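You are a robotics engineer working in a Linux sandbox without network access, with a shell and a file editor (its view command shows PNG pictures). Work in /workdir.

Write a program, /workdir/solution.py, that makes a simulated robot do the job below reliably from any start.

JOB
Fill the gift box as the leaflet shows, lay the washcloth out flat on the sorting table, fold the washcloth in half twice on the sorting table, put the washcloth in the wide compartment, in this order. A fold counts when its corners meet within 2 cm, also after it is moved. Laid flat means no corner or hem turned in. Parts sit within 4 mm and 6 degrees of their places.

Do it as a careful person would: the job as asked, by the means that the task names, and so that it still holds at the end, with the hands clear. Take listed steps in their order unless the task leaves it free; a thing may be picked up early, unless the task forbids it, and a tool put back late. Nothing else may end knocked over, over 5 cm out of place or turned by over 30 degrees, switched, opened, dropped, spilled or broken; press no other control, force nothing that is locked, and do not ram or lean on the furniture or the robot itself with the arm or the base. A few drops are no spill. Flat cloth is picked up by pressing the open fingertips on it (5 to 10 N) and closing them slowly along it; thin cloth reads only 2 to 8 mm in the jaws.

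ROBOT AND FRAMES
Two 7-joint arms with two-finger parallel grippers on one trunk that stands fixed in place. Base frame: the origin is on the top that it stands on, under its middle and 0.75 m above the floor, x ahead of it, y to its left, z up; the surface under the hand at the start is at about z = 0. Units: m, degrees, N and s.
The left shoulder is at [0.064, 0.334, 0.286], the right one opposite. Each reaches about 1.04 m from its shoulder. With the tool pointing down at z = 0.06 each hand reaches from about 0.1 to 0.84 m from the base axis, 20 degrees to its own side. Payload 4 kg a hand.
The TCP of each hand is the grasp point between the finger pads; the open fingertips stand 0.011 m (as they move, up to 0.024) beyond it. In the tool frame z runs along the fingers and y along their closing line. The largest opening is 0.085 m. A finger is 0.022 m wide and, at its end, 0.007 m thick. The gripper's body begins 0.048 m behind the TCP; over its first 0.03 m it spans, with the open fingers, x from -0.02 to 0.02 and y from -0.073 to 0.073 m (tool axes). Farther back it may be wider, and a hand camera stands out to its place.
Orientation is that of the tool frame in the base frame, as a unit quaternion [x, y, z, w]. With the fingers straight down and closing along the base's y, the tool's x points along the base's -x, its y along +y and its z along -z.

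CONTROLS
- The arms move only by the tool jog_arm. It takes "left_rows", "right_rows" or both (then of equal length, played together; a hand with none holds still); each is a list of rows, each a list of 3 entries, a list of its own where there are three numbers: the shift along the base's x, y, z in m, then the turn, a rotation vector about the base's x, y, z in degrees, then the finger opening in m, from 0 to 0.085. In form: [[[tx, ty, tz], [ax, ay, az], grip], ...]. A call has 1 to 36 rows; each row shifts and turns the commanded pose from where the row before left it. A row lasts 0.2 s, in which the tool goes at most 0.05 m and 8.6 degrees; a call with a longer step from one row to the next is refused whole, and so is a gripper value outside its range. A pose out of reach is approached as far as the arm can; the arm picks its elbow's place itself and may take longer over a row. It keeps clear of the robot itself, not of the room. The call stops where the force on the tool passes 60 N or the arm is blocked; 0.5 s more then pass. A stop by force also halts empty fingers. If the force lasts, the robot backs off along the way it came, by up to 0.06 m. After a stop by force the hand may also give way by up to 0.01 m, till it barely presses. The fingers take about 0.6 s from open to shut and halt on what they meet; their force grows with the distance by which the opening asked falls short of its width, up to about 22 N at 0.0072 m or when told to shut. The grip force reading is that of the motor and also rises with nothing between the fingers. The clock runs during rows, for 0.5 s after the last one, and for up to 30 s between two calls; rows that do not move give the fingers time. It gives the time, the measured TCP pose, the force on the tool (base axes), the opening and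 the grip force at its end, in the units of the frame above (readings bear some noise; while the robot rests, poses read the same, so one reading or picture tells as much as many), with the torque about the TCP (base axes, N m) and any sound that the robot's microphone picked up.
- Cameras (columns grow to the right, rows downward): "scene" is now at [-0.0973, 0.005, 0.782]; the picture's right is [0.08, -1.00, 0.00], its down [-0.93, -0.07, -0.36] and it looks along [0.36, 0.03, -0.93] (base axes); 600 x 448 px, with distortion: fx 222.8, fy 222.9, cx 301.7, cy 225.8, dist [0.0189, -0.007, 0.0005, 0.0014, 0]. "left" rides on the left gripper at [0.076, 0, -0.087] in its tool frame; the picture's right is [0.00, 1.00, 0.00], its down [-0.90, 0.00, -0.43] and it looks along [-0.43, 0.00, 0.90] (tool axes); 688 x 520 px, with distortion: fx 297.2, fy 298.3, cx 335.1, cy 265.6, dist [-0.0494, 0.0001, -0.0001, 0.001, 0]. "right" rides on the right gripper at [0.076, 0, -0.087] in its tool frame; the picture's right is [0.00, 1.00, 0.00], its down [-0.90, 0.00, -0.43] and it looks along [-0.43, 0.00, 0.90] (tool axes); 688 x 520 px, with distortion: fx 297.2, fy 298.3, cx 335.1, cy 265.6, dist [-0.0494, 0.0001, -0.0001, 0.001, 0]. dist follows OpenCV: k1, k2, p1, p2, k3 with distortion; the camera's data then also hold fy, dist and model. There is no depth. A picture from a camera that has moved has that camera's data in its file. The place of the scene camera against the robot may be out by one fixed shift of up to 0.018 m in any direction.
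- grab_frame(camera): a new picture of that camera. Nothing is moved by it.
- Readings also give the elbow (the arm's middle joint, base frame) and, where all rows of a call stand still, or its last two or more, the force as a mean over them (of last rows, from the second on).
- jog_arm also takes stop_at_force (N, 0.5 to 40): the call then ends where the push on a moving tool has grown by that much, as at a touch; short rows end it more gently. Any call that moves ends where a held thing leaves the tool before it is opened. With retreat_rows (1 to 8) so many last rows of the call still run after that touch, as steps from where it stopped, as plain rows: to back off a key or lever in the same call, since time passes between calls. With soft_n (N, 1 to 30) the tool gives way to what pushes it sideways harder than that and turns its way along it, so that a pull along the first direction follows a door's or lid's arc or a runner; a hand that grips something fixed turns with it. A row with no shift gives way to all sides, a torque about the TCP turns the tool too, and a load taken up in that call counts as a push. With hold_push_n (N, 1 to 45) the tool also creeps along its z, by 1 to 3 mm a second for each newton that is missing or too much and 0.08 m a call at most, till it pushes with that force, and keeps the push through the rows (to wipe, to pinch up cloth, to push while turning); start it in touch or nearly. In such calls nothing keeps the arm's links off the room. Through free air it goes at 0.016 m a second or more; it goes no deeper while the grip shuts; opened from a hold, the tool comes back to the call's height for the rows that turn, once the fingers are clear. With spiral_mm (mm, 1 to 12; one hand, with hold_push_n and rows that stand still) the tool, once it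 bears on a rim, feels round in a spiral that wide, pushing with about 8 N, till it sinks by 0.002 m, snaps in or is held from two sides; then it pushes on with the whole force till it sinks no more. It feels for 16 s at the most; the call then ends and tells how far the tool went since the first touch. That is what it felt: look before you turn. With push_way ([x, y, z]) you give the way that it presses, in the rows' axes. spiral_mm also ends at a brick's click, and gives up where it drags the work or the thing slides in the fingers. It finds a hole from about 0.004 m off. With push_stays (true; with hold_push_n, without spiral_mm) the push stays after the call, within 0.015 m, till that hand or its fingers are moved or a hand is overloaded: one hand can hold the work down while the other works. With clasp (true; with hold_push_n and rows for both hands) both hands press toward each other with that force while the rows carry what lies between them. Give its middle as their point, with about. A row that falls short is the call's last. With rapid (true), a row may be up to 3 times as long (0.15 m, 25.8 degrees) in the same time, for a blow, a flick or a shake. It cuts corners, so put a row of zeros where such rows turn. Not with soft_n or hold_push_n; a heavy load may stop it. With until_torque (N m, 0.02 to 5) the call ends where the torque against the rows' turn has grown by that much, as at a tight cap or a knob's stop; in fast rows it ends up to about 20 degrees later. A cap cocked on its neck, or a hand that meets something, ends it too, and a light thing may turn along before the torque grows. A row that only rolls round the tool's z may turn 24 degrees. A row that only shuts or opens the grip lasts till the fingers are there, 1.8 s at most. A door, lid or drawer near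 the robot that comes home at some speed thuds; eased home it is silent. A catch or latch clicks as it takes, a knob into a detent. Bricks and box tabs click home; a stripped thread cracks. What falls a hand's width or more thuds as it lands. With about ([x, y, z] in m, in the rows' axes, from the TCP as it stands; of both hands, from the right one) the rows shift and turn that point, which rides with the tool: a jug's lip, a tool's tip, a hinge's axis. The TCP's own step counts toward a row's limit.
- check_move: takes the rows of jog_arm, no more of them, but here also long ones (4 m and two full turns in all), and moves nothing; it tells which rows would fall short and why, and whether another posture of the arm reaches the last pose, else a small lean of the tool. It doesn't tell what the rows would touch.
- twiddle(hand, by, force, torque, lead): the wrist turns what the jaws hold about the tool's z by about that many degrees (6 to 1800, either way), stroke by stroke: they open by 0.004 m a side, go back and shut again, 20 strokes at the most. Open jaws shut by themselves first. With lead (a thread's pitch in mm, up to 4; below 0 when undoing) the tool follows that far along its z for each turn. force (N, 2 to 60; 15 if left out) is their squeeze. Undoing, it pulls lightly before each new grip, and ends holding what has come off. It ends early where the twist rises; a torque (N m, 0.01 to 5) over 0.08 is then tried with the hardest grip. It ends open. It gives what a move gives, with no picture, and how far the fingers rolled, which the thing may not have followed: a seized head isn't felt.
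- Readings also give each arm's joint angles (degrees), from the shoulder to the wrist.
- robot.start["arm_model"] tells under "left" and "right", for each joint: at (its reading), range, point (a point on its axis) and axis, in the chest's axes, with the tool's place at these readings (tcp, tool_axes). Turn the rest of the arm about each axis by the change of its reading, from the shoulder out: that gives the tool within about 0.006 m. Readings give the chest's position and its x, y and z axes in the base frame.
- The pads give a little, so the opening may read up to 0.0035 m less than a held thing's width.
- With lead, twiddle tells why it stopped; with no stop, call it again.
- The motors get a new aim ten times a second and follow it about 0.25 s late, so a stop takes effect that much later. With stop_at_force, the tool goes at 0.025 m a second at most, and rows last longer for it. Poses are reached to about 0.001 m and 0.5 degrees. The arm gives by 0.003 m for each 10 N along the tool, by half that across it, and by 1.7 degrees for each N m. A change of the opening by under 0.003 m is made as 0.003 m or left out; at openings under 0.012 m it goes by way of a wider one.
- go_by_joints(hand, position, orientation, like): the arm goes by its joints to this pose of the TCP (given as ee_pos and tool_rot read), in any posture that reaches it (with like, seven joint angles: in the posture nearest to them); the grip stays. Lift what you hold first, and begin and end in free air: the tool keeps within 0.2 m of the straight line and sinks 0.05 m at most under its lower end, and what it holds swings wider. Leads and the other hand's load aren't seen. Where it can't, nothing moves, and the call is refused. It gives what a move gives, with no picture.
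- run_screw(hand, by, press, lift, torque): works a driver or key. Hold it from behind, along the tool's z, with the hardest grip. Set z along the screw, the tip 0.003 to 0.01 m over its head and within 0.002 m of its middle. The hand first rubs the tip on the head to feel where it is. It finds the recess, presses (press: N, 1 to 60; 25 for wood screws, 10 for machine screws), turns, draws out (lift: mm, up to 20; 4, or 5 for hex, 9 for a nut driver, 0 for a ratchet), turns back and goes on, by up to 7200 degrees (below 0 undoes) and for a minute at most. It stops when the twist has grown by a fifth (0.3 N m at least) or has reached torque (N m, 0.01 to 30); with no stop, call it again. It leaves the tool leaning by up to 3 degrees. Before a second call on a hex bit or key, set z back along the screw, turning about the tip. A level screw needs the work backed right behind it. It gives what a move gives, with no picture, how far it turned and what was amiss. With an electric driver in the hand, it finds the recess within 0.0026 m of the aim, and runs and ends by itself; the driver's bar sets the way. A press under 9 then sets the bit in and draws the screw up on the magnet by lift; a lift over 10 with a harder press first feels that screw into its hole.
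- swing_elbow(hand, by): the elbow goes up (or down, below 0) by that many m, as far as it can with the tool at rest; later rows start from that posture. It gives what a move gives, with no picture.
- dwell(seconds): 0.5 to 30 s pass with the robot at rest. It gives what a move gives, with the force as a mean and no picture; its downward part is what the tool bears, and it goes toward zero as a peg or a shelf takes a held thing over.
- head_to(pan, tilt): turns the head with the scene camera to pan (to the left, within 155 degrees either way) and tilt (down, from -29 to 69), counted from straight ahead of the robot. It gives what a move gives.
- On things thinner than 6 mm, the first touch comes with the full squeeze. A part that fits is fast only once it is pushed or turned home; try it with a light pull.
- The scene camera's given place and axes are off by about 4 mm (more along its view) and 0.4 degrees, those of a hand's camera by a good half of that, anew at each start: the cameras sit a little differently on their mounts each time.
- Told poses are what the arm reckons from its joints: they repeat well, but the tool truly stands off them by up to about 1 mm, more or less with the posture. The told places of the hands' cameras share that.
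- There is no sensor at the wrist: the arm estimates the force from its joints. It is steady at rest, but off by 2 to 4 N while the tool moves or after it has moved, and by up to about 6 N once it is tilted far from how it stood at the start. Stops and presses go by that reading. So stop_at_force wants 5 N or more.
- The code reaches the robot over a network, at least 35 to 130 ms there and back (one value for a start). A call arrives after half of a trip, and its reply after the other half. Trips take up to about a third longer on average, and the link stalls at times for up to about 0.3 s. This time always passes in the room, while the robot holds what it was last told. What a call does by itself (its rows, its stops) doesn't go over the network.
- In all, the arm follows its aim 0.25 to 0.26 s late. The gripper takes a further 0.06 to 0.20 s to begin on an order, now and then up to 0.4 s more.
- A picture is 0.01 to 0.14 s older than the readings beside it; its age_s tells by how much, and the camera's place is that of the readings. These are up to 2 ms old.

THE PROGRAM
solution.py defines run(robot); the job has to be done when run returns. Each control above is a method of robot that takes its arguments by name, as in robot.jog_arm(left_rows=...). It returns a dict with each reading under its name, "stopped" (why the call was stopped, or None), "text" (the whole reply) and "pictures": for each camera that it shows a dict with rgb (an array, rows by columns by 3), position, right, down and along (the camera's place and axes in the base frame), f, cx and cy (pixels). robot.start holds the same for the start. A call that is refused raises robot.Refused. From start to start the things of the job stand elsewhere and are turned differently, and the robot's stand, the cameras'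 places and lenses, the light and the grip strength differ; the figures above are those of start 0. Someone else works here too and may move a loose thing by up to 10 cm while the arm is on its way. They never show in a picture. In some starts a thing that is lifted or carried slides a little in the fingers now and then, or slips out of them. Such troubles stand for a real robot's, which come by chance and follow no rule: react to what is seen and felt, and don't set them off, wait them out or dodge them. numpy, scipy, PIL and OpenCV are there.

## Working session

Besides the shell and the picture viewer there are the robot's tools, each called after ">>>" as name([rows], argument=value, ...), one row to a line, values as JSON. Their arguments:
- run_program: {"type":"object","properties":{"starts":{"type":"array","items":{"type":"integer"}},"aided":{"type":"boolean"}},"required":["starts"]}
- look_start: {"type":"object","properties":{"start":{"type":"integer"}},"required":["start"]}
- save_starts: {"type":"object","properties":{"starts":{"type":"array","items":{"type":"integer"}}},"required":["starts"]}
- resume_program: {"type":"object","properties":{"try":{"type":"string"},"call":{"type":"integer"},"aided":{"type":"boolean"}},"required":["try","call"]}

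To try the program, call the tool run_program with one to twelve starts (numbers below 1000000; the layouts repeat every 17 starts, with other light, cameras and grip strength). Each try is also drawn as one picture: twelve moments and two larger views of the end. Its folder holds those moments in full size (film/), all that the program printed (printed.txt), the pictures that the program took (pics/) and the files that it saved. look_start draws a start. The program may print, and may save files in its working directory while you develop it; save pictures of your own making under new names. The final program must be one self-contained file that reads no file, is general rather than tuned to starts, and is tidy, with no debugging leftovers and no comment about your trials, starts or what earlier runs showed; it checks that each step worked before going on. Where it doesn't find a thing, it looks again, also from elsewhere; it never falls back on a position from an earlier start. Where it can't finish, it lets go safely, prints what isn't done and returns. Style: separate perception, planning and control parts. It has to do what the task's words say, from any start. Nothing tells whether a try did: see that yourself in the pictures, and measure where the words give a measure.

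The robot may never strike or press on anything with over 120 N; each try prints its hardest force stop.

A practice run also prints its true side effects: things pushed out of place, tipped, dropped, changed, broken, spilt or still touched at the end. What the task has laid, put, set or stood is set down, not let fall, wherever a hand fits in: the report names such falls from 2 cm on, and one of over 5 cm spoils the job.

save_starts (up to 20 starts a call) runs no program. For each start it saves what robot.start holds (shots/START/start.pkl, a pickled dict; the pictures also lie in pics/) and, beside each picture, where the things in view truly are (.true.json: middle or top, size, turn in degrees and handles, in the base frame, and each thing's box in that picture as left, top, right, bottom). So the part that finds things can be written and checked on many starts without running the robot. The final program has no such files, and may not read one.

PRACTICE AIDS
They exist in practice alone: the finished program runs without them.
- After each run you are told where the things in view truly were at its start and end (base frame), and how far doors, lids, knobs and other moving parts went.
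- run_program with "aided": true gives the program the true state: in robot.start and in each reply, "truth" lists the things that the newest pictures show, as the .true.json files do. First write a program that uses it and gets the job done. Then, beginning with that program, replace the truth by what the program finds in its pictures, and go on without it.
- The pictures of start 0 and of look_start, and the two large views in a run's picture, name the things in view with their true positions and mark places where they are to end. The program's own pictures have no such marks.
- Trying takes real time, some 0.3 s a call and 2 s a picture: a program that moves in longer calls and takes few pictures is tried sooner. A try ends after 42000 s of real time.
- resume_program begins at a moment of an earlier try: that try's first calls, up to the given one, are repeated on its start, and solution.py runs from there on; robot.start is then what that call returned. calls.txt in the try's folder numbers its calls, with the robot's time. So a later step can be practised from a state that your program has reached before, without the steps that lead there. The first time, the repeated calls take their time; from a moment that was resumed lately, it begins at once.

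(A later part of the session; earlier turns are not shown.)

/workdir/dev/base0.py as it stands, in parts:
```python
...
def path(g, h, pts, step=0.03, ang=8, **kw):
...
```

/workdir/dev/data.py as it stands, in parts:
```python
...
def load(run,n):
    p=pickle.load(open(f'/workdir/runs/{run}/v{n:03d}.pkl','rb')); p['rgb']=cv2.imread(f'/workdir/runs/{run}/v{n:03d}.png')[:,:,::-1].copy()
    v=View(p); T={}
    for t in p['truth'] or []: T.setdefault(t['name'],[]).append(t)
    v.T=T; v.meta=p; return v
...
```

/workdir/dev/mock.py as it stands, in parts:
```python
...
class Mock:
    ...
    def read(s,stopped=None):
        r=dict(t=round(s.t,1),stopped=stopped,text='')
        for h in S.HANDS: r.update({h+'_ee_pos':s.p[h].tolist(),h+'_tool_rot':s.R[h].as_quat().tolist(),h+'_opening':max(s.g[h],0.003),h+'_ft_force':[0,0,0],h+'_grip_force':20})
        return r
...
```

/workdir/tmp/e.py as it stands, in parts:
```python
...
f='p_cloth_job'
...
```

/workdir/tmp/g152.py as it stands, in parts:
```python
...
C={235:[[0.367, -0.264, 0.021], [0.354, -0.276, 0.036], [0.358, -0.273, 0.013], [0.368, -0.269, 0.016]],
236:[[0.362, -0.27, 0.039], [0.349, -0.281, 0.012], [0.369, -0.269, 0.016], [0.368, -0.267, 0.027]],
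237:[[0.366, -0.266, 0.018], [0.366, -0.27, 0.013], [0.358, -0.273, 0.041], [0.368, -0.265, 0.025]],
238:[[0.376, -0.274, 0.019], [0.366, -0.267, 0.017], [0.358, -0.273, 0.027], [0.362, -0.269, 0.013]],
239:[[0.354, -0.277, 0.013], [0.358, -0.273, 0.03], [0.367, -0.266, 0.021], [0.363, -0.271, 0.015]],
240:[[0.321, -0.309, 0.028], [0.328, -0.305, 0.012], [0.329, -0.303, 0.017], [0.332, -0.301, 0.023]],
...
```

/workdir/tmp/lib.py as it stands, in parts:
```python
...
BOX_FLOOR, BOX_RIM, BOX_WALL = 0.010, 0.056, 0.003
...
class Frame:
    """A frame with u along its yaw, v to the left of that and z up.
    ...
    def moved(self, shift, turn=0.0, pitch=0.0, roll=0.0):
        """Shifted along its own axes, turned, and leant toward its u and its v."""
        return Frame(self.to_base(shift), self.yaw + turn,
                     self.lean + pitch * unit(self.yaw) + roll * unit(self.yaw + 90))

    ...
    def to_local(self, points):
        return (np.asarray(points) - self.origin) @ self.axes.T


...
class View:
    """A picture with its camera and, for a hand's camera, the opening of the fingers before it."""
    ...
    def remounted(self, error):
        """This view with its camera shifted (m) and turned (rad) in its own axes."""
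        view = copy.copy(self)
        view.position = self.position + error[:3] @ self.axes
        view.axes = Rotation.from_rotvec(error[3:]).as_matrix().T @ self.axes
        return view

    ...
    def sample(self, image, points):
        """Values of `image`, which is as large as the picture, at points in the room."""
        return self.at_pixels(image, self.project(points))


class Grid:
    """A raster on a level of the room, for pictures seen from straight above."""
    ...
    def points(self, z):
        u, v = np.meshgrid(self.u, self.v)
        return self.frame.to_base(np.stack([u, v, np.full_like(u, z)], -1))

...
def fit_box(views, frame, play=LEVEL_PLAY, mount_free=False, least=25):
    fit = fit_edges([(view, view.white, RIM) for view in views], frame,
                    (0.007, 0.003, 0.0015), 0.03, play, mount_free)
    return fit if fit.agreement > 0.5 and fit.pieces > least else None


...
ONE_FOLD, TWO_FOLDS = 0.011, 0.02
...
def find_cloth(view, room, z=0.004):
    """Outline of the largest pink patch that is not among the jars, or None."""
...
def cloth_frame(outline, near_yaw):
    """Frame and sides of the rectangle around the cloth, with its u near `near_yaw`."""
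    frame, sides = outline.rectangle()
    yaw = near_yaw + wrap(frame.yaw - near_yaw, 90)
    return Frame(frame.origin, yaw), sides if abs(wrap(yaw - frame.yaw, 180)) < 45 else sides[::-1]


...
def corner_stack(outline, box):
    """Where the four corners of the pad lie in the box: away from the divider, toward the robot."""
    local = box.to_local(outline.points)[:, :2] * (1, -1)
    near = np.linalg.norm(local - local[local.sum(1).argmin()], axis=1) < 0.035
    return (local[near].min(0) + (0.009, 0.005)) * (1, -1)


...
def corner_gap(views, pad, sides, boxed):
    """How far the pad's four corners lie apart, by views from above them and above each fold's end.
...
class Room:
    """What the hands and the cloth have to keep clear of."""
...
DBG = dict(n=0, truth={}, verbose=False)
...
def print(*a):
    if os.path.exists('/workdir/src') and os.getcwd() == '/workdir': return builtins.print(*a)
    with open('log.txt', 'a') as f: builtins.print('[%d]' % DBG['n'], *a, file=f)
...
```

View /workdir/tmp/a.png

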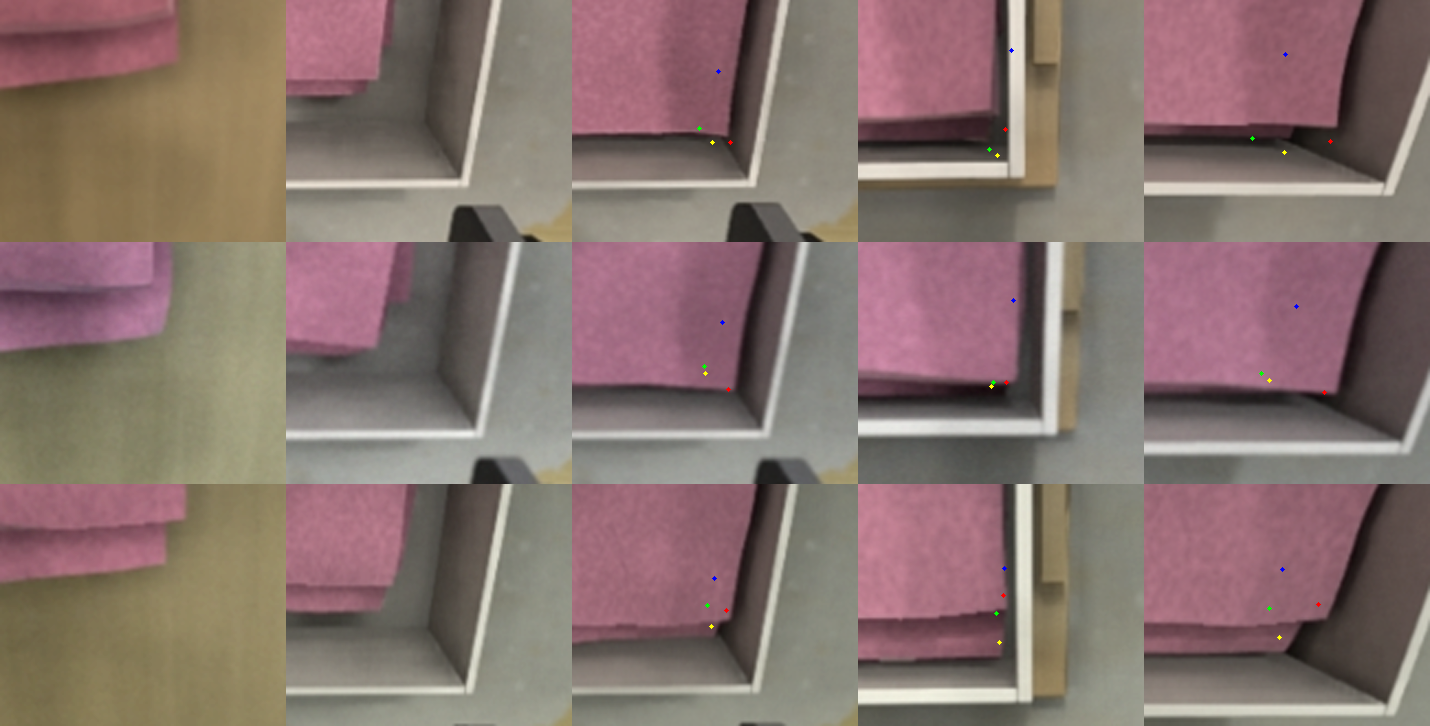

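```bash
cd /workdir && grep -n "PAD_SIDE\|PAD_SQUEEZE\|OVER_THE_RIM =\|TWO_FOLDS =\|END_FROM_FOLD" src/*.py | head; sed -n '/^OVER_THE_RIM/,+3p' src/k_cloth_plan.py; cat > tmp/w152.py <<'EOF'
exec(open('/workdir/dev/data.py').read())
exec(open('tmp/g152.py').read().split('S=.5')[0])
import json
def pic(f):
    p=json.load(open(f[:-4]+'.json')); p['rgb']=cv2.imread(f)[:,:,::-1].copy(); return p
ims=[]
for s in C:
    fs=sorted(glob.glob('runs/152_start%d/pics/*right.png'%s),key=lambda f:int(os.path.basename(f).split('_')[0]))
    box=Frame(np.array([0.292,-0.455,0] if s==240 else [0.328,-0.419,0]),-45)
    fit=fit_box([View(pic(f)) for f in fs[1:5]],box,mount_free=True)
    V=[View(pic(f)).remounted(fit.mount) for f in fs[-5:]]
    room=Room(); room.box=fit_box(V[1:2],fit.frame).frame
    o0=find_cloth(V[0],room,BOX_FLOOR+0.014); s0=cloth_frame(o0,room.box.yaw-90)[1]
    outline=find_cloth(V[1],room,BOX_FLOOR+0.014)
    middle,sides=cloth_frame(outline,room.box.yaw-90); pad=middle.moved((*(-sides/2),BOX_FLOOR+TWO_FOLDS-0.002))
    gap=corner_gap(V[2:],pad,sides,True); c=np.array(C[s]); c=pad.to_local(c[np.argsort(c[:,2])])*1e3
    builtins.print(s,'%.1f'%(gap*1e3),(DBG['gap']*1e3).round(1).tolist(),'true u',c[:,0].round().tolist(),'v',c[:,1].round().tolist(),'sides',(s0*1e3).round().tolist(),(sides*1e3).round().tolist(), 'stack',(corner_stack(o0,room.box)*1e3).round().tolist())
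    if s in (236,244,239,243):
        col=[]
        for v in (V[0],V[3]):
            g=Grid(room.box,(-0.095,0.095),(-0.04,0.15),0.00055); im=v.sample(v.rgb,g.points(0.026))[::-1,:,::-1]; col.append(cv2.convertScaleAbs(im,alpha=140/np.median(im.max(2))))
        ims.append(np.vstack(col))
cv2.imwrite('tmp/a.png',np.hstack(ims))
EOF
python3 tmp/w152.py
```

```text
src/h_cloth_seen.py:6:END_FROM_FOLD = 0.066
src/h_cloth_seen.py:8:ONE_FOLD, TWO_FOLDS = 0.011, 0.02
src/h_cloth_seen.py:10:PAD_SIDE = 0.131
src/h_cloth_seen.py:12:PAD_SQUEEZE = 0.005
src/h_cloth_seen.py:146:            outline.along(corners[1], -END_FROM_FOLD))
src/h_cloth_seen.py:180:    bottom = 2 * (second - PAD_SIDE) - top
src/h_cloth_seen.py:182:    overhang = max(0.0, first - flank - PAD_SIDE + boxed * PAD_SQUEEZE)
src/k_cloth_plan.py:319:OVER_THE_RIM = ((-0.135, 0.145), (-0.09, 0.142), (-0.06, 0.136), (-0.045, 0.12), (-0.01, 0.09),
src/p_cloth_job.py:322:        landings = {"left": second_fold_landing(outline.along(corner, END_FROM_FOLD + 0.0025), strip.yaw)}
OVER_THE_RIM = ((-0.135, 0.145), (-0.09, 0.142), (-0.06, 0.136), (-0.045, 0.12), (-0.01, 0.09),
                (0.013, 0.05), (0.024, 0.027), (0.034, 0.022))


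235 17.0 [1.0, 18.0, 8.1, 144.0, 14.0, 137.1] true u [14.0, 4.0, 1.0, 19.0] v [18.0, 23.0, 19.0, 17.0] sides [145.0, 138.0] [143.0, 141.0] stack [-67.0, 123.0]
236 14.1 [5.5, 11.2, 19.6, 146.4, 9.5, 135.8] true u [28.0, 6.0, 5.0, 11.0] v [10.0, 17.0, 15.0, 12.0] sides [144.0, 143.0] [145.0, 140.0] stack [-56.0, 117.0]
237 16.5 [4.5, 18.0, 11.7, 145.9, 12.0, 145.6] true u [11.0, 8.0, 6.0, 18.0] v [18.0, 16.0, 16.0, 14.0] sides [144.0, 143.0] [145.0, 146.0] stack [-54.0, 120.0]
238 14.1 [-0.0, 12.5, 6.0, 140.2, 8.5, 139.9] true u [7.0, 3.0, 1.0, 13.0] v [12.0, 13.0, 25.0, 11.0] sides [142.0, 140.0] [140.0, 140.0] stack [-66.0, 126.0]
239 10.8 [1.2, 12.0, 9.9, 141.9, 13.2, 138.6] true u [18.0, 7.0, 1.0, 12.0] v [14.0, 17.0, 17.0, 15.0] sides [144.0, 140.0] [142.0, 143.0] stack [-59.0, 122.0]
240 15.3 [3.0, 17.0, 8.3, 143.7, 6.0, 137.1] true u [9.0, 7.0, 4.0, 17.0] v [10.0, 9.0, 10.0, 8.0] sides [144.0, 138.0] [143.0, 136.0] stack [-52.0, 124.0]
243 15.7 [6.0, 21.5, 9.9, 146.7, 10.0, 138.3] true u [10.0, 8.0, 7.0, 21.0] v [11.0, 14.0, 11.0, 11.0] sides [144.0, 139.0] [146.0, 137.0] stack [-55.0, 130.0]
244 15.2 [3.7, 7.5, 18.7, 144.1, 9.5, 138.0] true u [25.0, 6.0, 5.0, 7.0] v [9.0, 15.0, 15.0, 12.0] sides [145.0, 144.0] [143.0, 143.0] stack [-57.0, 121.0]
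245 4.9 [3.2, 7.5, 2.7, 136.1, 17.5, 144.3] true u [11.0, 22.0, 5.0, 9.0] v [20.0, 18.0, 20.0, 20.0] sides [142.0, 141.0] [136.0, 146.0] stack [-63.0, 108.0]
246 16.7 [1.5, 17.0, 3.8, 141.4, 4.5, 135.7] true u [11.0, 10.0, 5.0, 19.0] v [6.0, 5.0, 8.0, 5.0] sides [145.0, 138.0] [143.0, 135.0] stack [-55.0, 132.0]
```

View /workdir/tmp/a.png

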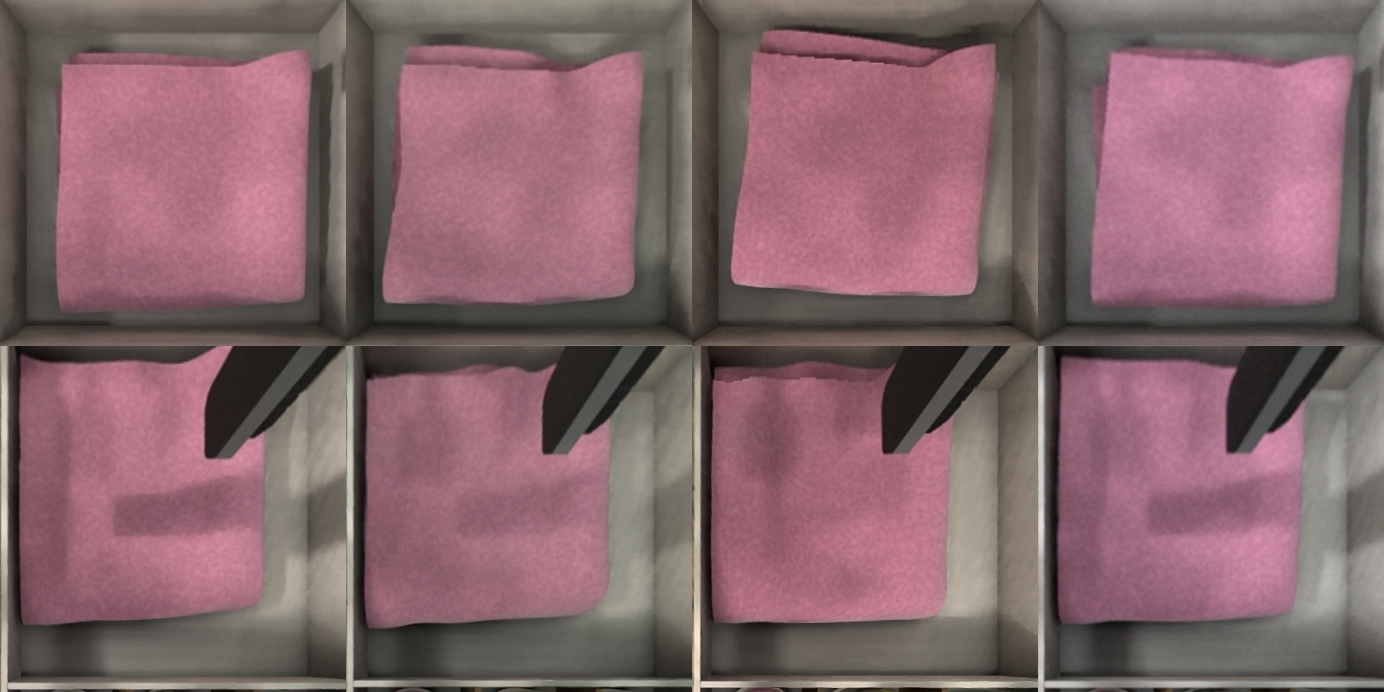

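```bash
cd /workdir; ls; ls src; wc -l src/*.py solution.py; cat src/h_cloth_seen.py
```

```text
dev
pics
runs
shots
solution.py
src
start0
tmp
a_head.py
b_geometry.py
c_control.py
d_view.py
e_shapes.py
f_parts.py
h_cloth_seen.py
j_room.py
k_box_plan.py
k_cloth_plan.py
n_worker.py
o_box_job.py
p_cloth_job.py
y_debug.py
z_main.py
    44 src/a_head.py
   158 src/b_geometry.py
   197 src/c_control.py
   115 src/d_view.py
   151 src/e_shapes.py
   210 src/f_parts.py
   198 src/h_cloth_seen.py
   182 src/j_room.py
   220 src/k_box_plan.py
   372 src/k_cloth_plan.py
   145 src/n_worker.py
   330 src/o_box_job.py
   421 src/p_cloth_job.py
    78 src/y_debug.py
    21 src/z_main.py
  2699 solution.py
  5541 total
# ======================================================================================
# Perception: the washcloth
# ======================================================================================

PINK = 0.26
END_FROM_FOLD = 0.066
# Heights at which the rim of the folded cloth shows.
ONE_FOLD, TWO_FOLDS = 0.011, 0.02
# From the hems to the outside of either fold, where the corners meet.
PAD_SIDE = 0.131
# By so much the pad is narrower once it has been pushed against the box's wall.
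PAD_SQUEEZE = 0.005


@dataclass
class Corner:
    """A convex corner of the cloth's outline."""
    point: np.ndarray
    inward: float
    angle: float
    blunt: float
    index: int

    @property
    def flaw(self):
        """0 for a crisp right angle, 1 and more for what is unlike the corner of a hem."""
        return max(abs(self.angle - 88) / 20, self.blunt / 0.006)


class Outline:
    """The cloth's rim on the table: evenly spaced points, anticlockwise."""

    SPACING = 0.002

    def __init__(self, points, seen):
        lengths = np.r_[0, np.cumsum(np.linalg.norm(np.diff(points, axis=0), axis=1))]
        along = np.arange(0, lengths[-1], self.SPACING)
        self.points = np.column_stack([np.interp(along, lengths, points[:, k]) for k in range(3)])
        self.seen = np.interp(along, lengths, seen.astype(float)) > 0.99
        moments = cv2.moments(self.points[:, :2].astype(np.float32) * 1000)
        self.area = moments["m00"] / 1e6
        self.centre = np.array([moments["m10"], moments["m01"], 0]) / moments["m00"] / 1000

    @property
    def whole(self):
        return self.seen.mean() > 0.97

    def stretch(self, index, start, end):
        """Indices of the points from `start` to `end` metres along the rim from `index`."""
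        steps = np.arange(round(start / self.SPACING), round(end / self.SPACING) + 1)
        return (index + steps) % len(self.points)

    def line(self, index, start, end):
        """Middle and direction of the rim over a stretch."""
        points = self.points[self.stretch(index, start, end)]
        way = np.linalg.svd(points - points.mean(0))[2][0]
        return points.mean(0), way * np.sign(way @ (points[-1] - points[0]))

    def along(self, corner, length):
        """The point on the rim that is `length` metres, anticlockwise, from a corner."""
        middle, way = self.line(corner.index, length - 0.025, length + 0.025)
        return middle + way * (length - (middle - corner.point) @ way)

    @cached_property
    def corners(self):
        reach = round(0.016 / self.SPACING)
        back = self.points - np.roll(self.points, reach, 0)
        ahead = np.roll(self.points, -reach, 0) - self.points
        turn = np.degrees(np.arctan2(np.cross(back, ahead)[:, 2], (back * ahead).sum(1)))
        peaks = (turn > 35) & (turn == ndimage.maximum_filter1d(turn, 2 * reach + 1, mode="wrap"))
        found = []
        for index in np.flatnonzero(peaks):
            if not self.seen[self.stretch(index, -0.012, 0.012)].all():
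                continue
            (a, into), (b, out) = self.line(index, -0.03, -0.005), self.line(index, 0.005, 0.03)
            angle = 180 - wrap(bearing(out) - bearing(into)) % 360
            if not 15 < angle < 150:
                continue
            apex = crossing(a, into, b, out)
            inward = out - into
            near = self.points[self.stretch(index, -0.012, 0.012)]
            blunt = max(0.0, ((near - apex) @ unit(bearing(inward))).min())
            point = apex + unit(bearing(inward)) * max(0.0, blunt - 0.0015)
            found.append(Corner(point, bearing(inward), angle, blunt, int(index)))
        return found

    def corner_near(self, point, within, flaw=math.inf):
        near = [corner for corner in self.corners
                if span(corner.point, point) < within and corner.flaw < flaw]
        return min(near, key=lambda corner: span(corner.point, point), default=None)

    def rectangle(self):
        """Frame and sides of the tightest rectangle around the rim."""
        centre, sides, yaw = cv2.minAreaRect(self.points[:, :2].astype(np.float32) * 1000)
        return Frame(at_height(centre, 0) / 1000, yaw), np.array(sides) / 1000


def find_cloth(view, room, z=0.004):
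    """Outline of the largest pink patch that is not among the jars, or None."""
    free = view.past_fingers & (cv2.blur(view.rgb.max(2), (3, 3)) > 0.22 * np.median(view.rgb))
    pink = (view.magenta > PINK) & (view.log_rgb[..., 0] > view.log_rgb[..., 2] - 0.05)
    mask = cv2.morphologyEx((pink & free).astype(np.uint8), cv2.MORPH_OPEN, np.ones((2, 2)))
    mask = np.roll(mask, (-1, -1), (0, 1)) | mask & pink
    open_view = cv2.erode(free.astype(np.uint8), np.ones((7, 7)), borderValue=0)
    best = None
    for contour in cv2.findContours(mask, cv2.RETR_EXTERNAL, cv2.CHAIN_APPROX_NONE)[0]:
        pixels = contour[::-1 if cv2.contourArea(contour, True) > 0 else 1, 0]
        if cv2.contourArea(contour) < 150 or (view.rays(pixels)[:, 2] > -0.2).any():
            continue
        smooth = ndimage.gaussian_filter1d(pixels.astype(float), 1.0, axis=0, mode="wrap")
        outline = Outline(view.on_level(smooth, z), open_view[pixels[:, 1], pixels[:, 0]] > 0)
        if (outline.area > 0.0012 and not room.among_jars(outline.centre)
                and (best is None or outline.area > best.area)):
            best = outline
    return best


def flat_corners(outline):
    """The four corners, anticlockwise, if the outline is that of the whole cloth lying flat."""
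    corners = sorted((corner for corner in outline.corners if corner.flaw < 1.3),
                     key=lambda corner: -span(corner.point, outline.centre))[:4]
    corners.sort(key=lambda corner: corner.index)
    if len(corners) < 4 or outline.area < 0.93 * CLOTH_SIDE ** 2:
        return None
    sides = [span(a.point, b.point) for a, b in zip(corners, corners[1:] + corners[:1])]
    return corners if min(sides) > CLOTH_SIDE - 0.018 else None


def cloth_frame(outline, near_yaw):
    """Frame and sides of the rectangle around the cloth, with its u near `near_yaw`."""
    frame, sides = outline.rectangle()
    yaw = near_yaw + wrap(frame.yaw - near_yaw, 90)
    return Frame(frame.origin, yaw), sides if abs(wrap(yaw - frame.yaw, 180)) < 45 else sides[::-1]


def far_end(outline, near_yaw):
    """Frame of a cloth folded once, and the middle of its end that faces the box.

    Both are measured from the fold, whose corners are crisp even where the layers are not flush.
    """
    frame, sides = cloth_frame(outline, near_yaw)
    corners = [outline.corner_near(frame.to_base([*(sides * [side, 1] / 2), 0]), 0.03) for side in (-1, 1)]
    if None in corners:
        raise Failed("the folded cloth has no square corners")
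    return (Frame(frame.origin, bearing(corners[1].point - corners[0].point)),
            outline.along(corners[1], -END_FROM_FOLD))


def corner_stack(outline, box):
    """Where the four corners of the pad lie in the box: away from the divider, toward the robot."""
    local = box.to_local(outline.points)[:, :2] * (1, -1)
    near = np.linalg.norm(local - local[local.sum(1).argmin()], axis=1) < 0.035
    return (local[near].min(0) + (0.009, 0.005)) * (1, -1)


def pad_border(view, frame):
    """How far along the u of `frame` the pad reaches, and how far its top layer does."""
    grid = Grid(frame, (-0.032, 0.022), (-0.01, 0.01), 0.0005)
    points = grid.points(0.0)
    beyond = view.sample(view.magenta, points) < PINK
    light = view.sample(view.log_rgb[..., 0], points)
    shaded = np.maximum.accumulate(ndimage.maximum_filter1d(light, 11, axis=1), axis=1) - light > 0.3
    DBG["border"] = light #DBG
    return [np.median(np.where(past.any(1), grid.u[past.argmax(1)], grid.u[-1]))
            for past in (beyond, beyond | shaded)]


def corner_gap(views, pad, sides, boxed):
    """How far the pad's four corners lie apart, by views from above them and above each fold's end.

    The u of `pad` runs from the corners to the second fold, its v to the first. Layers that
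    meet in a fold share the cloth's side, so the folds tell where the hidden corners are:
    against the box's wall, a fold that stands out has drawn an inner corner back twice as far.
    """
    u, v = sides
    layers, top = (-reach for reach in pad_border(views[0], pad.moved((0, 0.024, 0), 180)))
    flank = -pad_border(views[0], pad.moved((0.028, 0, 0), -90))[0]
    second = u + pad_border(views[1], pad.moved((u, 0.03, 0)))[0]
    first = v + pad_border(views[2], pad.moved((0.035, v, 0), 90))[0]
    bottom = 2 * (second - PAD_SIDE) - top
    DBG["gap"] = np.array([layers, top, bottom, second, flank, first]) #DBG
    overhang = max(0.0, first - flank - PAD_SIDE + boxed * PAD_SQUEEZE)
    stagger = max(top, bottom) - min(layers, bottom)
    return max(math.hypot(stagger, 1.2 * overhang), boxed * math.hypot(stagger / 2, 2 * overhang))


def free_hems(outline):
    """Pairs of crisp corners, in anticlockwise order, with a whole straight hem between them."""
    crisp = [corner for corner in outline.corners if corner.flaw < 1]
    pairs = []
    for a, b in zip(crisp, crisp[1:] + crisp[:1]):
        length = span(a.point, b.point)
        along_rim = (b.index - a.index) % len(outline.points) * outline.SPACING
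        if abs(length - CLOTH_SIDE) < 0.025 and along_rim < 1.12 * length:
            pairs.append((a, b))
    return pairs
```

```bash
cd /workdir; cat src/k_cloth_plan.py
```

```text
# ======================================================================================
# Planning: the washcloth
# ======================================================================================

# The cloth is worked on between the camera mast and the post of the right arm.
LANE = at_height(SHOULDER["right"] * 0.45, 0)
HEM_IN_HAND = CLOTH_SIDE - 0.021
SLACK_HEM = HEM_IN_HAND - 0.04


@dataclass
class Pinch:
    """One finger pins the cloth inside its rim and the other sweeps the rim against it."""
    point: np.ndarray
    inward: float
    yaw: float
    lean: np.ndarray
    depth: float = 0.028
    opening: float = 0.038
    height: float = 0.022

    def pose(self, opening, z=0.0):
        pose = Pose.from_tip(at_height(self.point + unit(self.inward) * self.depth, z),
                             self.yaw, self.lean, opening)
        across = pose.rot[:, 1] * np.sign(pose.rot[:, 1] @ unit(self.inward))
        return pose.shifted(-across * opening / 2)


def plan_pinch(room, hand, point, inward, suits=None, lean=0.0, swings=(0, 15, -15), **size):
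    """The best pinch of the rim at `point` that is clear and that `suits` what follows."""
    options = sorted(itertools.product(swings, (0, -4, 3), (0, 5, -5, 10, -10, 15, -15)),
                     key=lambda o: abs(o[0]) / 3 + abs(o[1]) + abs(o[2]))
    for swing, more, aside in options:
        way = inward + swing
        for side in (90, -90):
            pinch = Pinch(point, way, way + side,
                          unit(way) * (lean + more) + unit(way + 90) * aside, **size)
            pinch.yaw = wound(hand, pinch.pose(0.0)).yaw
            poses = [pinch.pose(pinch.opening, 0.003), pinch.pose(0.0, 0.003)]
            if (all(in_reach(hand, pose) for pose in poses + [poses[0].raised(0.07)])
                    and room.clearance(*poses) > 0.002 and (suits is None or suits(pinch))):
                return pinch
    return None


def plan_lane(room):
    """The longest free strip of table through the lane: its far end and its bearing."""
    best = None
    for way in range(-24, 13, 3):
        along = np.arange(0.1, 0.31, 0.005)
        free = room.distance(LANE + along[:, None] * unit(way) + UP * 0.01) > 0.055
        length = along[np.argmin(np.r_[free[:-1], False])]
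        if best is None or length - 0.0005 * abs(way + 6) > best[0]:
            best = length - 0.0005 * abs(way + 6), LANE + unit(way) * length, way
    return best[1:]


def plan_way(room, hand, marks, lean=(0, 0, 0), most=40):
    """Poses through `marks`, pairs of a place for the fingertips and a yaw, leant as needed."""
    poses = []
    for tip, yaw in marks:
        pose = plan_pose(room, hand, tip, yaw, poses[-1].lean * 0.7 if poses else lean,
                         margin=0.01, most=most)
        if pose is None:
            raise Failed("no room to carry the cloth")
        poses.append(pose)
    return poses


def plan_trail(room, lane):
    """The left hand hangs the cloth over the far end of the lane and trails it to the near end."""
    far, way = lane
    marks = [(0.0, 0.385), (0.01, 0.35), (0.12, 0.25), (0.18, 0.195), (0.24, 0.14), (0.33, 0.035)]
    return plan_way(room, "left", [(far - unit(way) * along + UP * z, way + 90 - 60 * along)
                                   for along, z in marks])


def plan_flank_pinches(room, outline, end, held):
    """Pinches for the right hand beside the trail's end, those far off the cloth's diagonal first."""
    axis, options = Frame(held, bearing(end.point - held)), []
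    for along in (-0.08, -0.065, -0.05, 0.05, 0.065, 0.08):
        point, way = outline.line(end.index, along - 0.012, along + 0.012)
        options.append((abs(axis.to_local(point)[1]), point, bearing(way) + 90))
    pinches = (plan_pinch(room, "right", point, inward, lambda pinch: 60 < pinch.yaw < 240)
               for _, point, inward in sorted(options, key=lambda option: -option[0]))
    return filter(None, pinches)


def plan_drape(room, spread, right_yaw):
    """Hung between the hands, the cloth is draped so that its lowest corner lands in the open."""
    shared = [(0.05, 0.31), (0.125, 0.3), (0.125, 0.26), (0.04, 0.2), (-0.025, 0.13)]
    left = [spread.at(-0.115, v, z) for v, z in shared + [(-0.1, 0.04)]]
    right = [spread.at(0.135, v, z) for v, z in shared] + [spread.at(0.115, -0.05, 0.045)]
    return {"left": plan_way(room, "left", [(tip, spread.yaw + 90) for tip in left]),
            "right": plan_way(room, "right", [(tip, right_yaw) for tip in right])}


def plan_nudge(room):
    """Poses that ease the leaflet back where it leaves too little table for the cloth, or None."""
    u, v, _ = room.leaflet.to_local(SHOULDER["right"])
    by = min(0.038, v + POST_RADIUS + CLOTH_SIDE + 0.052)
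    if by < 0.008:
        return None
    z = 0.03
    touch = z * LEAFLET_RIDGE / LEAFLET_HEIGHT - 0.011
    return [wound("left", Pose.from_tip(room.leaflet.at(u, touch + push, z), room.leaflet.yaw + 90))
            for push in (-0.015, by)]


def plan_spread(room):
    """Where the flat cloth has most room. The frame's v points from the robot to the leaflet."""
    side = np.linspace(-1, 1, 11)
    rim = np.concatenate([np.column_stack(pair) for one in (np.ones(11), -np.ones(11))
                          for pair in ((side, one), (one, side))]) * CLOTH_SIDE / 2
    rim = np.column_stack([rim, np.full(len(rim), 0.003)])
    u, v = np.meshgrid(np.arange(-0.08, 0.081, 0.008), np.arange(-0.03, 0.031, 0.002))
    shifts = np.column_stack([u.ravel(), v.ravel(), np.zeros(u.size)])
    best = None
    for turn in range(-12, 13, 3):
        post = Frame(at_height(SHOULDER["right"], 0), room.leaflet.yaw + turn)
        centres = post.to_base(shifts + [-0.05, POST_RADIUS + CLOTH_SIDE / 2 + 0.02, 0])
        points = centres[:, None] + rim @ post.axes
        far_corners = room.to_leaflet(points[:, [0, 10]]).min(1) - 0.008
        mast = np.linalg.norm(points[..., :2], axis=-1).min(1) - POST_RADIUS
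        hand = room.to_robot(centres + [0.11, -CLOTH_SIDE / 2, 0.2] @ post.axes, 0.03)
        tight = np.minimum.reduce([room.distance(points).min(1), far_corners, hand])
        score = (np.minimum(tight, 0.02) + 0.15 * np.minimum(mast, 0.05)
                 + 0.1 * np.minimum(room.to_box(points).min(1), 0.04) - 0.0001 * abs(turn))
        if best is None or score.max() > best[0]:
            best = score.max(), Frame(centres[score.argmax()], post.yaw)
    return best[1]


SIDE = {"left": -1, "right": 1}


def square_yaw(hand, pinch, hem, spread):
    """Yaw at which the hem that leaves a pinch toward `hem` runs untwisted to the other hand."""
    wanted = spread.yaw + 90 + 90 * SIDE[hand]
    pad_end = pinch.inward + math.copysign(90, wrap(hem - pinch.inward))
    return pinch.yaw + wrap(wanted - hem) + wrap(hem - pad_end)


def plan_hem_pinch(room, hand, corner, far_end, spread, either_way=True):
    """A pinch of `corner` that lets the hem toward `far_end` be laid; with its square yaw."""
    hem = bearing(far_end - corner.point)
    wanted = (0, 180) if hand == "left" and either_way else (180,)

    def suits(pinch):
        return any(abs(square_yaw(hand, pinch, hem, spread) - spread.yaw - turn) < 1
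                   for turn in wanted)

    pinch = plan_pinch(room, hand, corner.point, corner.inward, suits)
    return pinch and (pinch, square_yaw(hand, pinch, hem, spread))


def plan_set_down(room, hand, tip, square, turn, lean):
    """Pose that sets a held corner down, turned from the `square` yaw by as much of `turn` as fits."""
    for most in (15, 40):
        for share in (1.0, 0.6, 1.4, 1.8, 0.2):
            pose = plan_pose(room, hand, tip, square + turn * share, lean, (0.0, 0.018), 0.003, most)
            if pose is not None:
                return pose
    raise Failed("no room to set the cloth down")


def plan_stretch(spread, squares, width):
    """Poses in which the hands hold one hem `width` long, with the cloth hanging free."""
    return {hand: Pose.from_tip(spread.at(SIDE[hand] * width / 2 + 0.015, 0.05, 0.29),
                                squares[hand] - 20 * SIDE[hand], unit(spread.yaw - 90) * 5)
            for hand in HANDS}


def plan_lay(room, spread, squares, width):
    """Paths on which both hands hang the cloth by one hem and lay it down on `spread`."""
    hanging = CLOTH_SIDE - 0.02
    marks = [(0.09, 0.04), (0.0, 0.03), (0.0, 0.012), (0.045, -0.03), (0.09, -0.073),
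             (0.135, -0.118), (0.18, -0.163), (0.215, -0.2)]
    paths = {}
    for hand, side in SIDE.items():
        def tip(along, z):
            return spread.at(side * width / 2, along - CLOTH_SIDE / 2, z)
        end = plan_set_down(room, hand, tip(hanging + 0.003, 0.008), squares[hand], -45 * side,
                            np.zeros(3))
        yaws = np.interp([along for along, _ in marks], (0.1, hanging),
                         (squares[hand] - 20 * side, end.yaw))
        paths[hand] = plan_way(room, hand, [(tip(along, hanging + above), yaw)
                                            for (along, above), yaw in zip(marks, yaws)]) + [end]
    return paths


def plan_far_pinches(room, outline, near_yaw):
    """Frame of the flat cloth and, for each hand, a far corner's pinch and square yaw; or None."""
    cloth, half = cloth_frame(outline, near_yaw)[0], CLOTH_SIDE / 2
    far = {hand: outline.corner_near(cloth.at(side * half, half), 0.04) for hand, side in SIDE.items()}
    if None in far.values():
        return None
    plans = {hand: plan_hem_pinch(room, hand, far[hand], far[OTHER[hand]].point, cloth, False)
             for hand in HANDS}
    return (cloth, plans) if all(plans.values()) else None


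def plan_shift(room, outline, spread):
    """Poses, one to a row, that slide the flat cloth till its far hem is well within `spread`."""
    cloth = cloth_frame(outline, spread.yaw)[0]
    shift = spread.at(0, CLOTH_SIDE / 2 - 0.008) - cloth.at(0, CLOTH_SIDE / 2)
    end = plan_pose(room, "left", spread.at(0, -0.055), spread.yaw + 270, grips=(0.08,))
    if end is None:
        raise Failed("no room to slide the cloth")
    return [end.opened(0.08).shifted(-shift * share) for share in np.linspace(1, 0, 6)]


def plan_draw_back(room, cloth, strip, squares):
    """Paths that lift the far hem, draw the cloth onto `strip` and bring the hem half way back."""
    hem, turn = strip.to_local(cloth.at(0, CLOTH_SIDE / 2))[1], strip.yaw - cloth.yaw
    marks = [(cloth, 0.016, CLOTH_SIDE / 2 - 0.017, 0.03, 0.0, -35),
             (strip, 0.012, hem - 0.012, 0.055, turn, -25),
             (strip, 0.008, 0.172, 0.14, turn, 5),
             (strip, 0.008, 0.11, 0.125, turn, 20)]
    return {hand: plan_way(room, hand, [
        (frame.at(side * (HEM_IN_HAND - slack) / 2, v, z), squares[hand] + turned + side * twist)
        for frame, slack, v, z, turned, twist in marks]) for hand, side in SIDE.items()}


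@dataclass
class Landing:
    """Where a held rim is to be set down: the pinch to undo there, and the way it comes from."""
    pinch: Pinch
    z: float
    back: float

    def beside(self, room, hand, marks):
        tip = self.pinch.pose(0.0, self.z).tip
        return plan_way(room, hand, [(tip + unit(self.back) * along + UP * above, self.pinch.yaw)
                                     for along, above in marks], most=25)

    def approach(self, room, hand):
        return self.beside(room, hand, ((0.05, 0.065), (0.012, 0.03), (0.004, 0.015)))

    def release(self, room, hand):
        """Down, open and away; the inner finger stays put meanwhile, so that it drags nothing."""
        openings = (0.0, 0.012, 0.022, 0.03, 0.03)
        clear = plan_pose(room, hand, self.pinch.pose(0.0, self.z).tip, self.pinch.yaw,
                          grips=(0.0, openings[-1]), margin=0.004, most=25)
        if clear is None:
            raise Failed("no room to set the fold down")
        poses = [replace(self.pinch, lean=clear.lean).pose(opening, self.z) for opening in openings]
        away = self.beside(room, hand, ((0.03, 0.08),))[0].opened(openings[-1])
        return poses + [poses[-1].raised(0.02), away]


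def first_fold_landings(lower, strip):
    """Both far corners go onto the near ones in `lower`, a little toward the second fold's end.

    The layer that ends up inside the second fold takes a shorter way round than the outer one.
    A cloth that has swung off `strip` is held deeper by one hand, which shifts its corners.
    """
    hem = Frame(at_height((lower["left"] + lower["right"]) / 2, 0),
                bearing(lower["right"] - lower["left"]))
    swing = np.clip(strip.to_local(hem.origin)[0], -0.03, 0.03)
    ahead, skew = 0.011 + 0.2 * swing, 0.25 * swing - 0.004
    return {hand: Landing(Pinch(hem.at(side * (CLOTH_SIDE / 2 + 0.004) - ahead, 0.001 - skew * side),
                                hem.yaw + 90 + 45 * side, hem.yaw + 180 + 45 * side, np.zeros(3)),
                          0.02, hem.yaw + 75) for hand, side in SIDE.items()}


def second_fold_landing(point, yaw):
    return Landing(Pinch(at_height(point, 0), yaw, yaw + 90, np.zeros(3), 0.037), 0.026, yaw)


def end_pinch(point, yaw, lean=10):
    """The pinch that takes both layers at the end of a cloth folded once along `yaw`."""
    return Pinch(point, yaw + 180, yaw + 90, unit(yaw + 180) * lean, 0.034, 0.045)


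def plan_second_fold(room, point, yaw):
    """The pinch at the end near the box, and the poses that draw the cloth on and turn it back;
    None if the box is in the hand's way."""
    for lean in (10, 7):
        pinch = end_pinch(point, yaw, lean)
        if room.clearance(pinch.pose(pinch.opening, 0.003)) > 0.002:
            marks = [(at_height(point + unit(yaw) * along, z), pinch.yaw)
                     for along, z in ((-0.031, 0.05), (0.009, 0.135), (-0.046, 0.125))]
            return pinch, plan_way(room, "left", marks, pinch.lean)
    return None


def plan_slide(room, strip, point):
    """Poses, one to a row, that slide the cloth away from the box till its end at `point` is free."""
    for length in np.arange(0.015, 0.061, 0.005):
        if plan_second_fold(room, point - unit(strip.yaw) * (length - 0.006), strip.yaw):
            start = plan_pose(room, "left", strip.at(length - 0.075, 0), strip.yaw + 180, grips=(0.06,))
            if start:
                return [start.opened(0.06).shifted(-unit(strip.yaw) * along)
                        for along in np.linspace(0, length, 6)]
    raise Failed("no room to take the end of the cloth")


def plan_strip(room, spread):
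    """Where the cloth should lie after its first fold, so that the hand gets at both its ends."""
    best, half = None, CLOTH_SIDE / 2
    rim = [(u, v, 0.01) for u in np.linspace(-half, half, 7) for v in (0, 0.04, 0.09, half + 0.005)]
    for u, v in itertools.product(np.arange(-0.06, 0.031, 0.004), np.arange(-0.04, 0.011, 0.005)):
        strip = Frame(spread.at(u, v), spread.yaw)
        pinch = end_pinch(strip.at(half + 0.003, half / 2), strip.yaw, 7)
        set_down = [Pose.from_tip(strip.at(along - half, aside, z), strip.yaw + 135, grip=0.03)
                    for along, aside, z in ((0.005, 0.02, 0.02), (0.018, 0.07, 0.085))]
        rooms = [room.distance(strip.to_base(rim)).min() - 0.004,
                 room.clearance(pinch.pose(pinch.opening, 0.003)) + 0.022, room.clearance(*set_down)]
        score = min(*rooms, 0.025) + 0.2 * np.minimum(rooms, 0.04).sum() - 0.02 * abs(u)
        if best is None or score > best[0]:
            best = score, strip
    print("  strip", ab(best[1].origin)) #DBG
    return best[1]


# The fingertips' way into the box, as u in the box's frame and height. It is so low that all four
# corners catch on the rim: one that went in ahead of the others would curl under.
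OVER_THE_RIM = ((-0.135, 0.145), (-0.09, 0.142), (-0.06, 0.136), (-0.045, 0.12), (-0.01, 0.09),
                (0.013, 0.05), (0.024, 0.027), (0.034, 0.022))


def plan_stow(room, pad, sides):
    """The pinch that takes all four layers at the first fold, toward which the u of `pad` points,
    and the poses that lift the pad, draw it taut over the box's rim and let go of it."""
    box, turn = room.box, wrap(room.box.yaw - pad.yaw)

    def way(pinch, aside):
        start, lean, v = pinch.pose(0.0).tip, unit(box.yaw) * -12, WIDE_MIDDLE + aside - 0.005
        marks = [(start + UP * z, pinch.yaw, pinch.lean) for z in (0.05, 0.11, 0.17)]
        marks += [(box.at(u, v, z), pinch.yaw + turn, lean) for u, z in OVER_THE_RIM]
        poses = [plan_pose(room, "right", *mark, margin=-1) for mark in marks]
        return poses if all(poses) else None

    for aside in (0.025, 0.035, 0.01):
        pinch = plan_pinch(room, "right", pad.at(sides[0] / 2, aside), pad.yaw + 180,
                           lambda pinch: way(pinch, aside), 12, (0,), depth=0.039, opening=0.053, height=0.05)
        if pinch:
            poses = way(pinch, aside)
            end = poses[-1]
            undo = Pinch(end.tip + unit(box.yaw) * pinch.depth, box.yaw + 180, end.yaw, end.lean, pinch.depth)
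            release = [undo.pose(opening, end.tip[2] + 0.1 * opening) for opening in (0.02, 0.028, 0.028)]
            return pinch, poses, release + [release[-1].raised(0.03), release[-1].raised(0.09)]
    raise Failed("the folded cloth is out of reach")


def plan_tuck(room, stack):
    """Poses that press on the pad and slide its corners, now at `stack`, into the box's corner,
    and poses that then pat them down."""
    def at(corner, inset, z, grip):
        tip = box.at(corner[0] + inset[0], corner[1] - inset[1], BOX_FLOOR + z)
        return wound("right", Pose.from_tip(tip, box.yaw + 180, lean, grip))

    box, home = room.box, (BOX_HALF - BOX_WALL + 0.001) * (-1, 1)
    for size in range(0, 13, 2):
        lean = unit(box.yaw + 180) * size
        if in_reach("right", at(home, (0.028, 0.05), 0.011, 0.03)):
            break
    slide = [(stack, 0.06), (stack, 0.013), (home, 0.013), (home, 0.045)]
    return ([at(corner, (0.047, 0.05), z, 0.03) for corner, z in slide],
            [at(home, (0.028, 0.026), z, 0.0) for z in (0.055, 0.011, 0.03, 0.09)])


def plan_fetch(room, point, spread):
    """Poses that gather up the cloth at `point` in the wide compartment and carry it to the table."""
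    box = room.box
    u, v, _ = np.clip(box.to_local(point), (-0.025, WIDE_MIDDLE - 0.04, 0), (0.025, WIDE_MIDDLE + 0.04, 0))
    pinch = Pinch(box.at(u + 0.03, v), box.yaw + 180, box.yaw + 90, np.zeros(3), 0.06, 0.06, 0.06)
    marks = [box.at(u, v, 0.32), spread.at(0.03, 0.03, 0.32), spread.at(0.0, 0.03, 0.05)]
    return pinch, plan_way(room, "right", [(tip, box.yaw + 135) for tip in marks])
```

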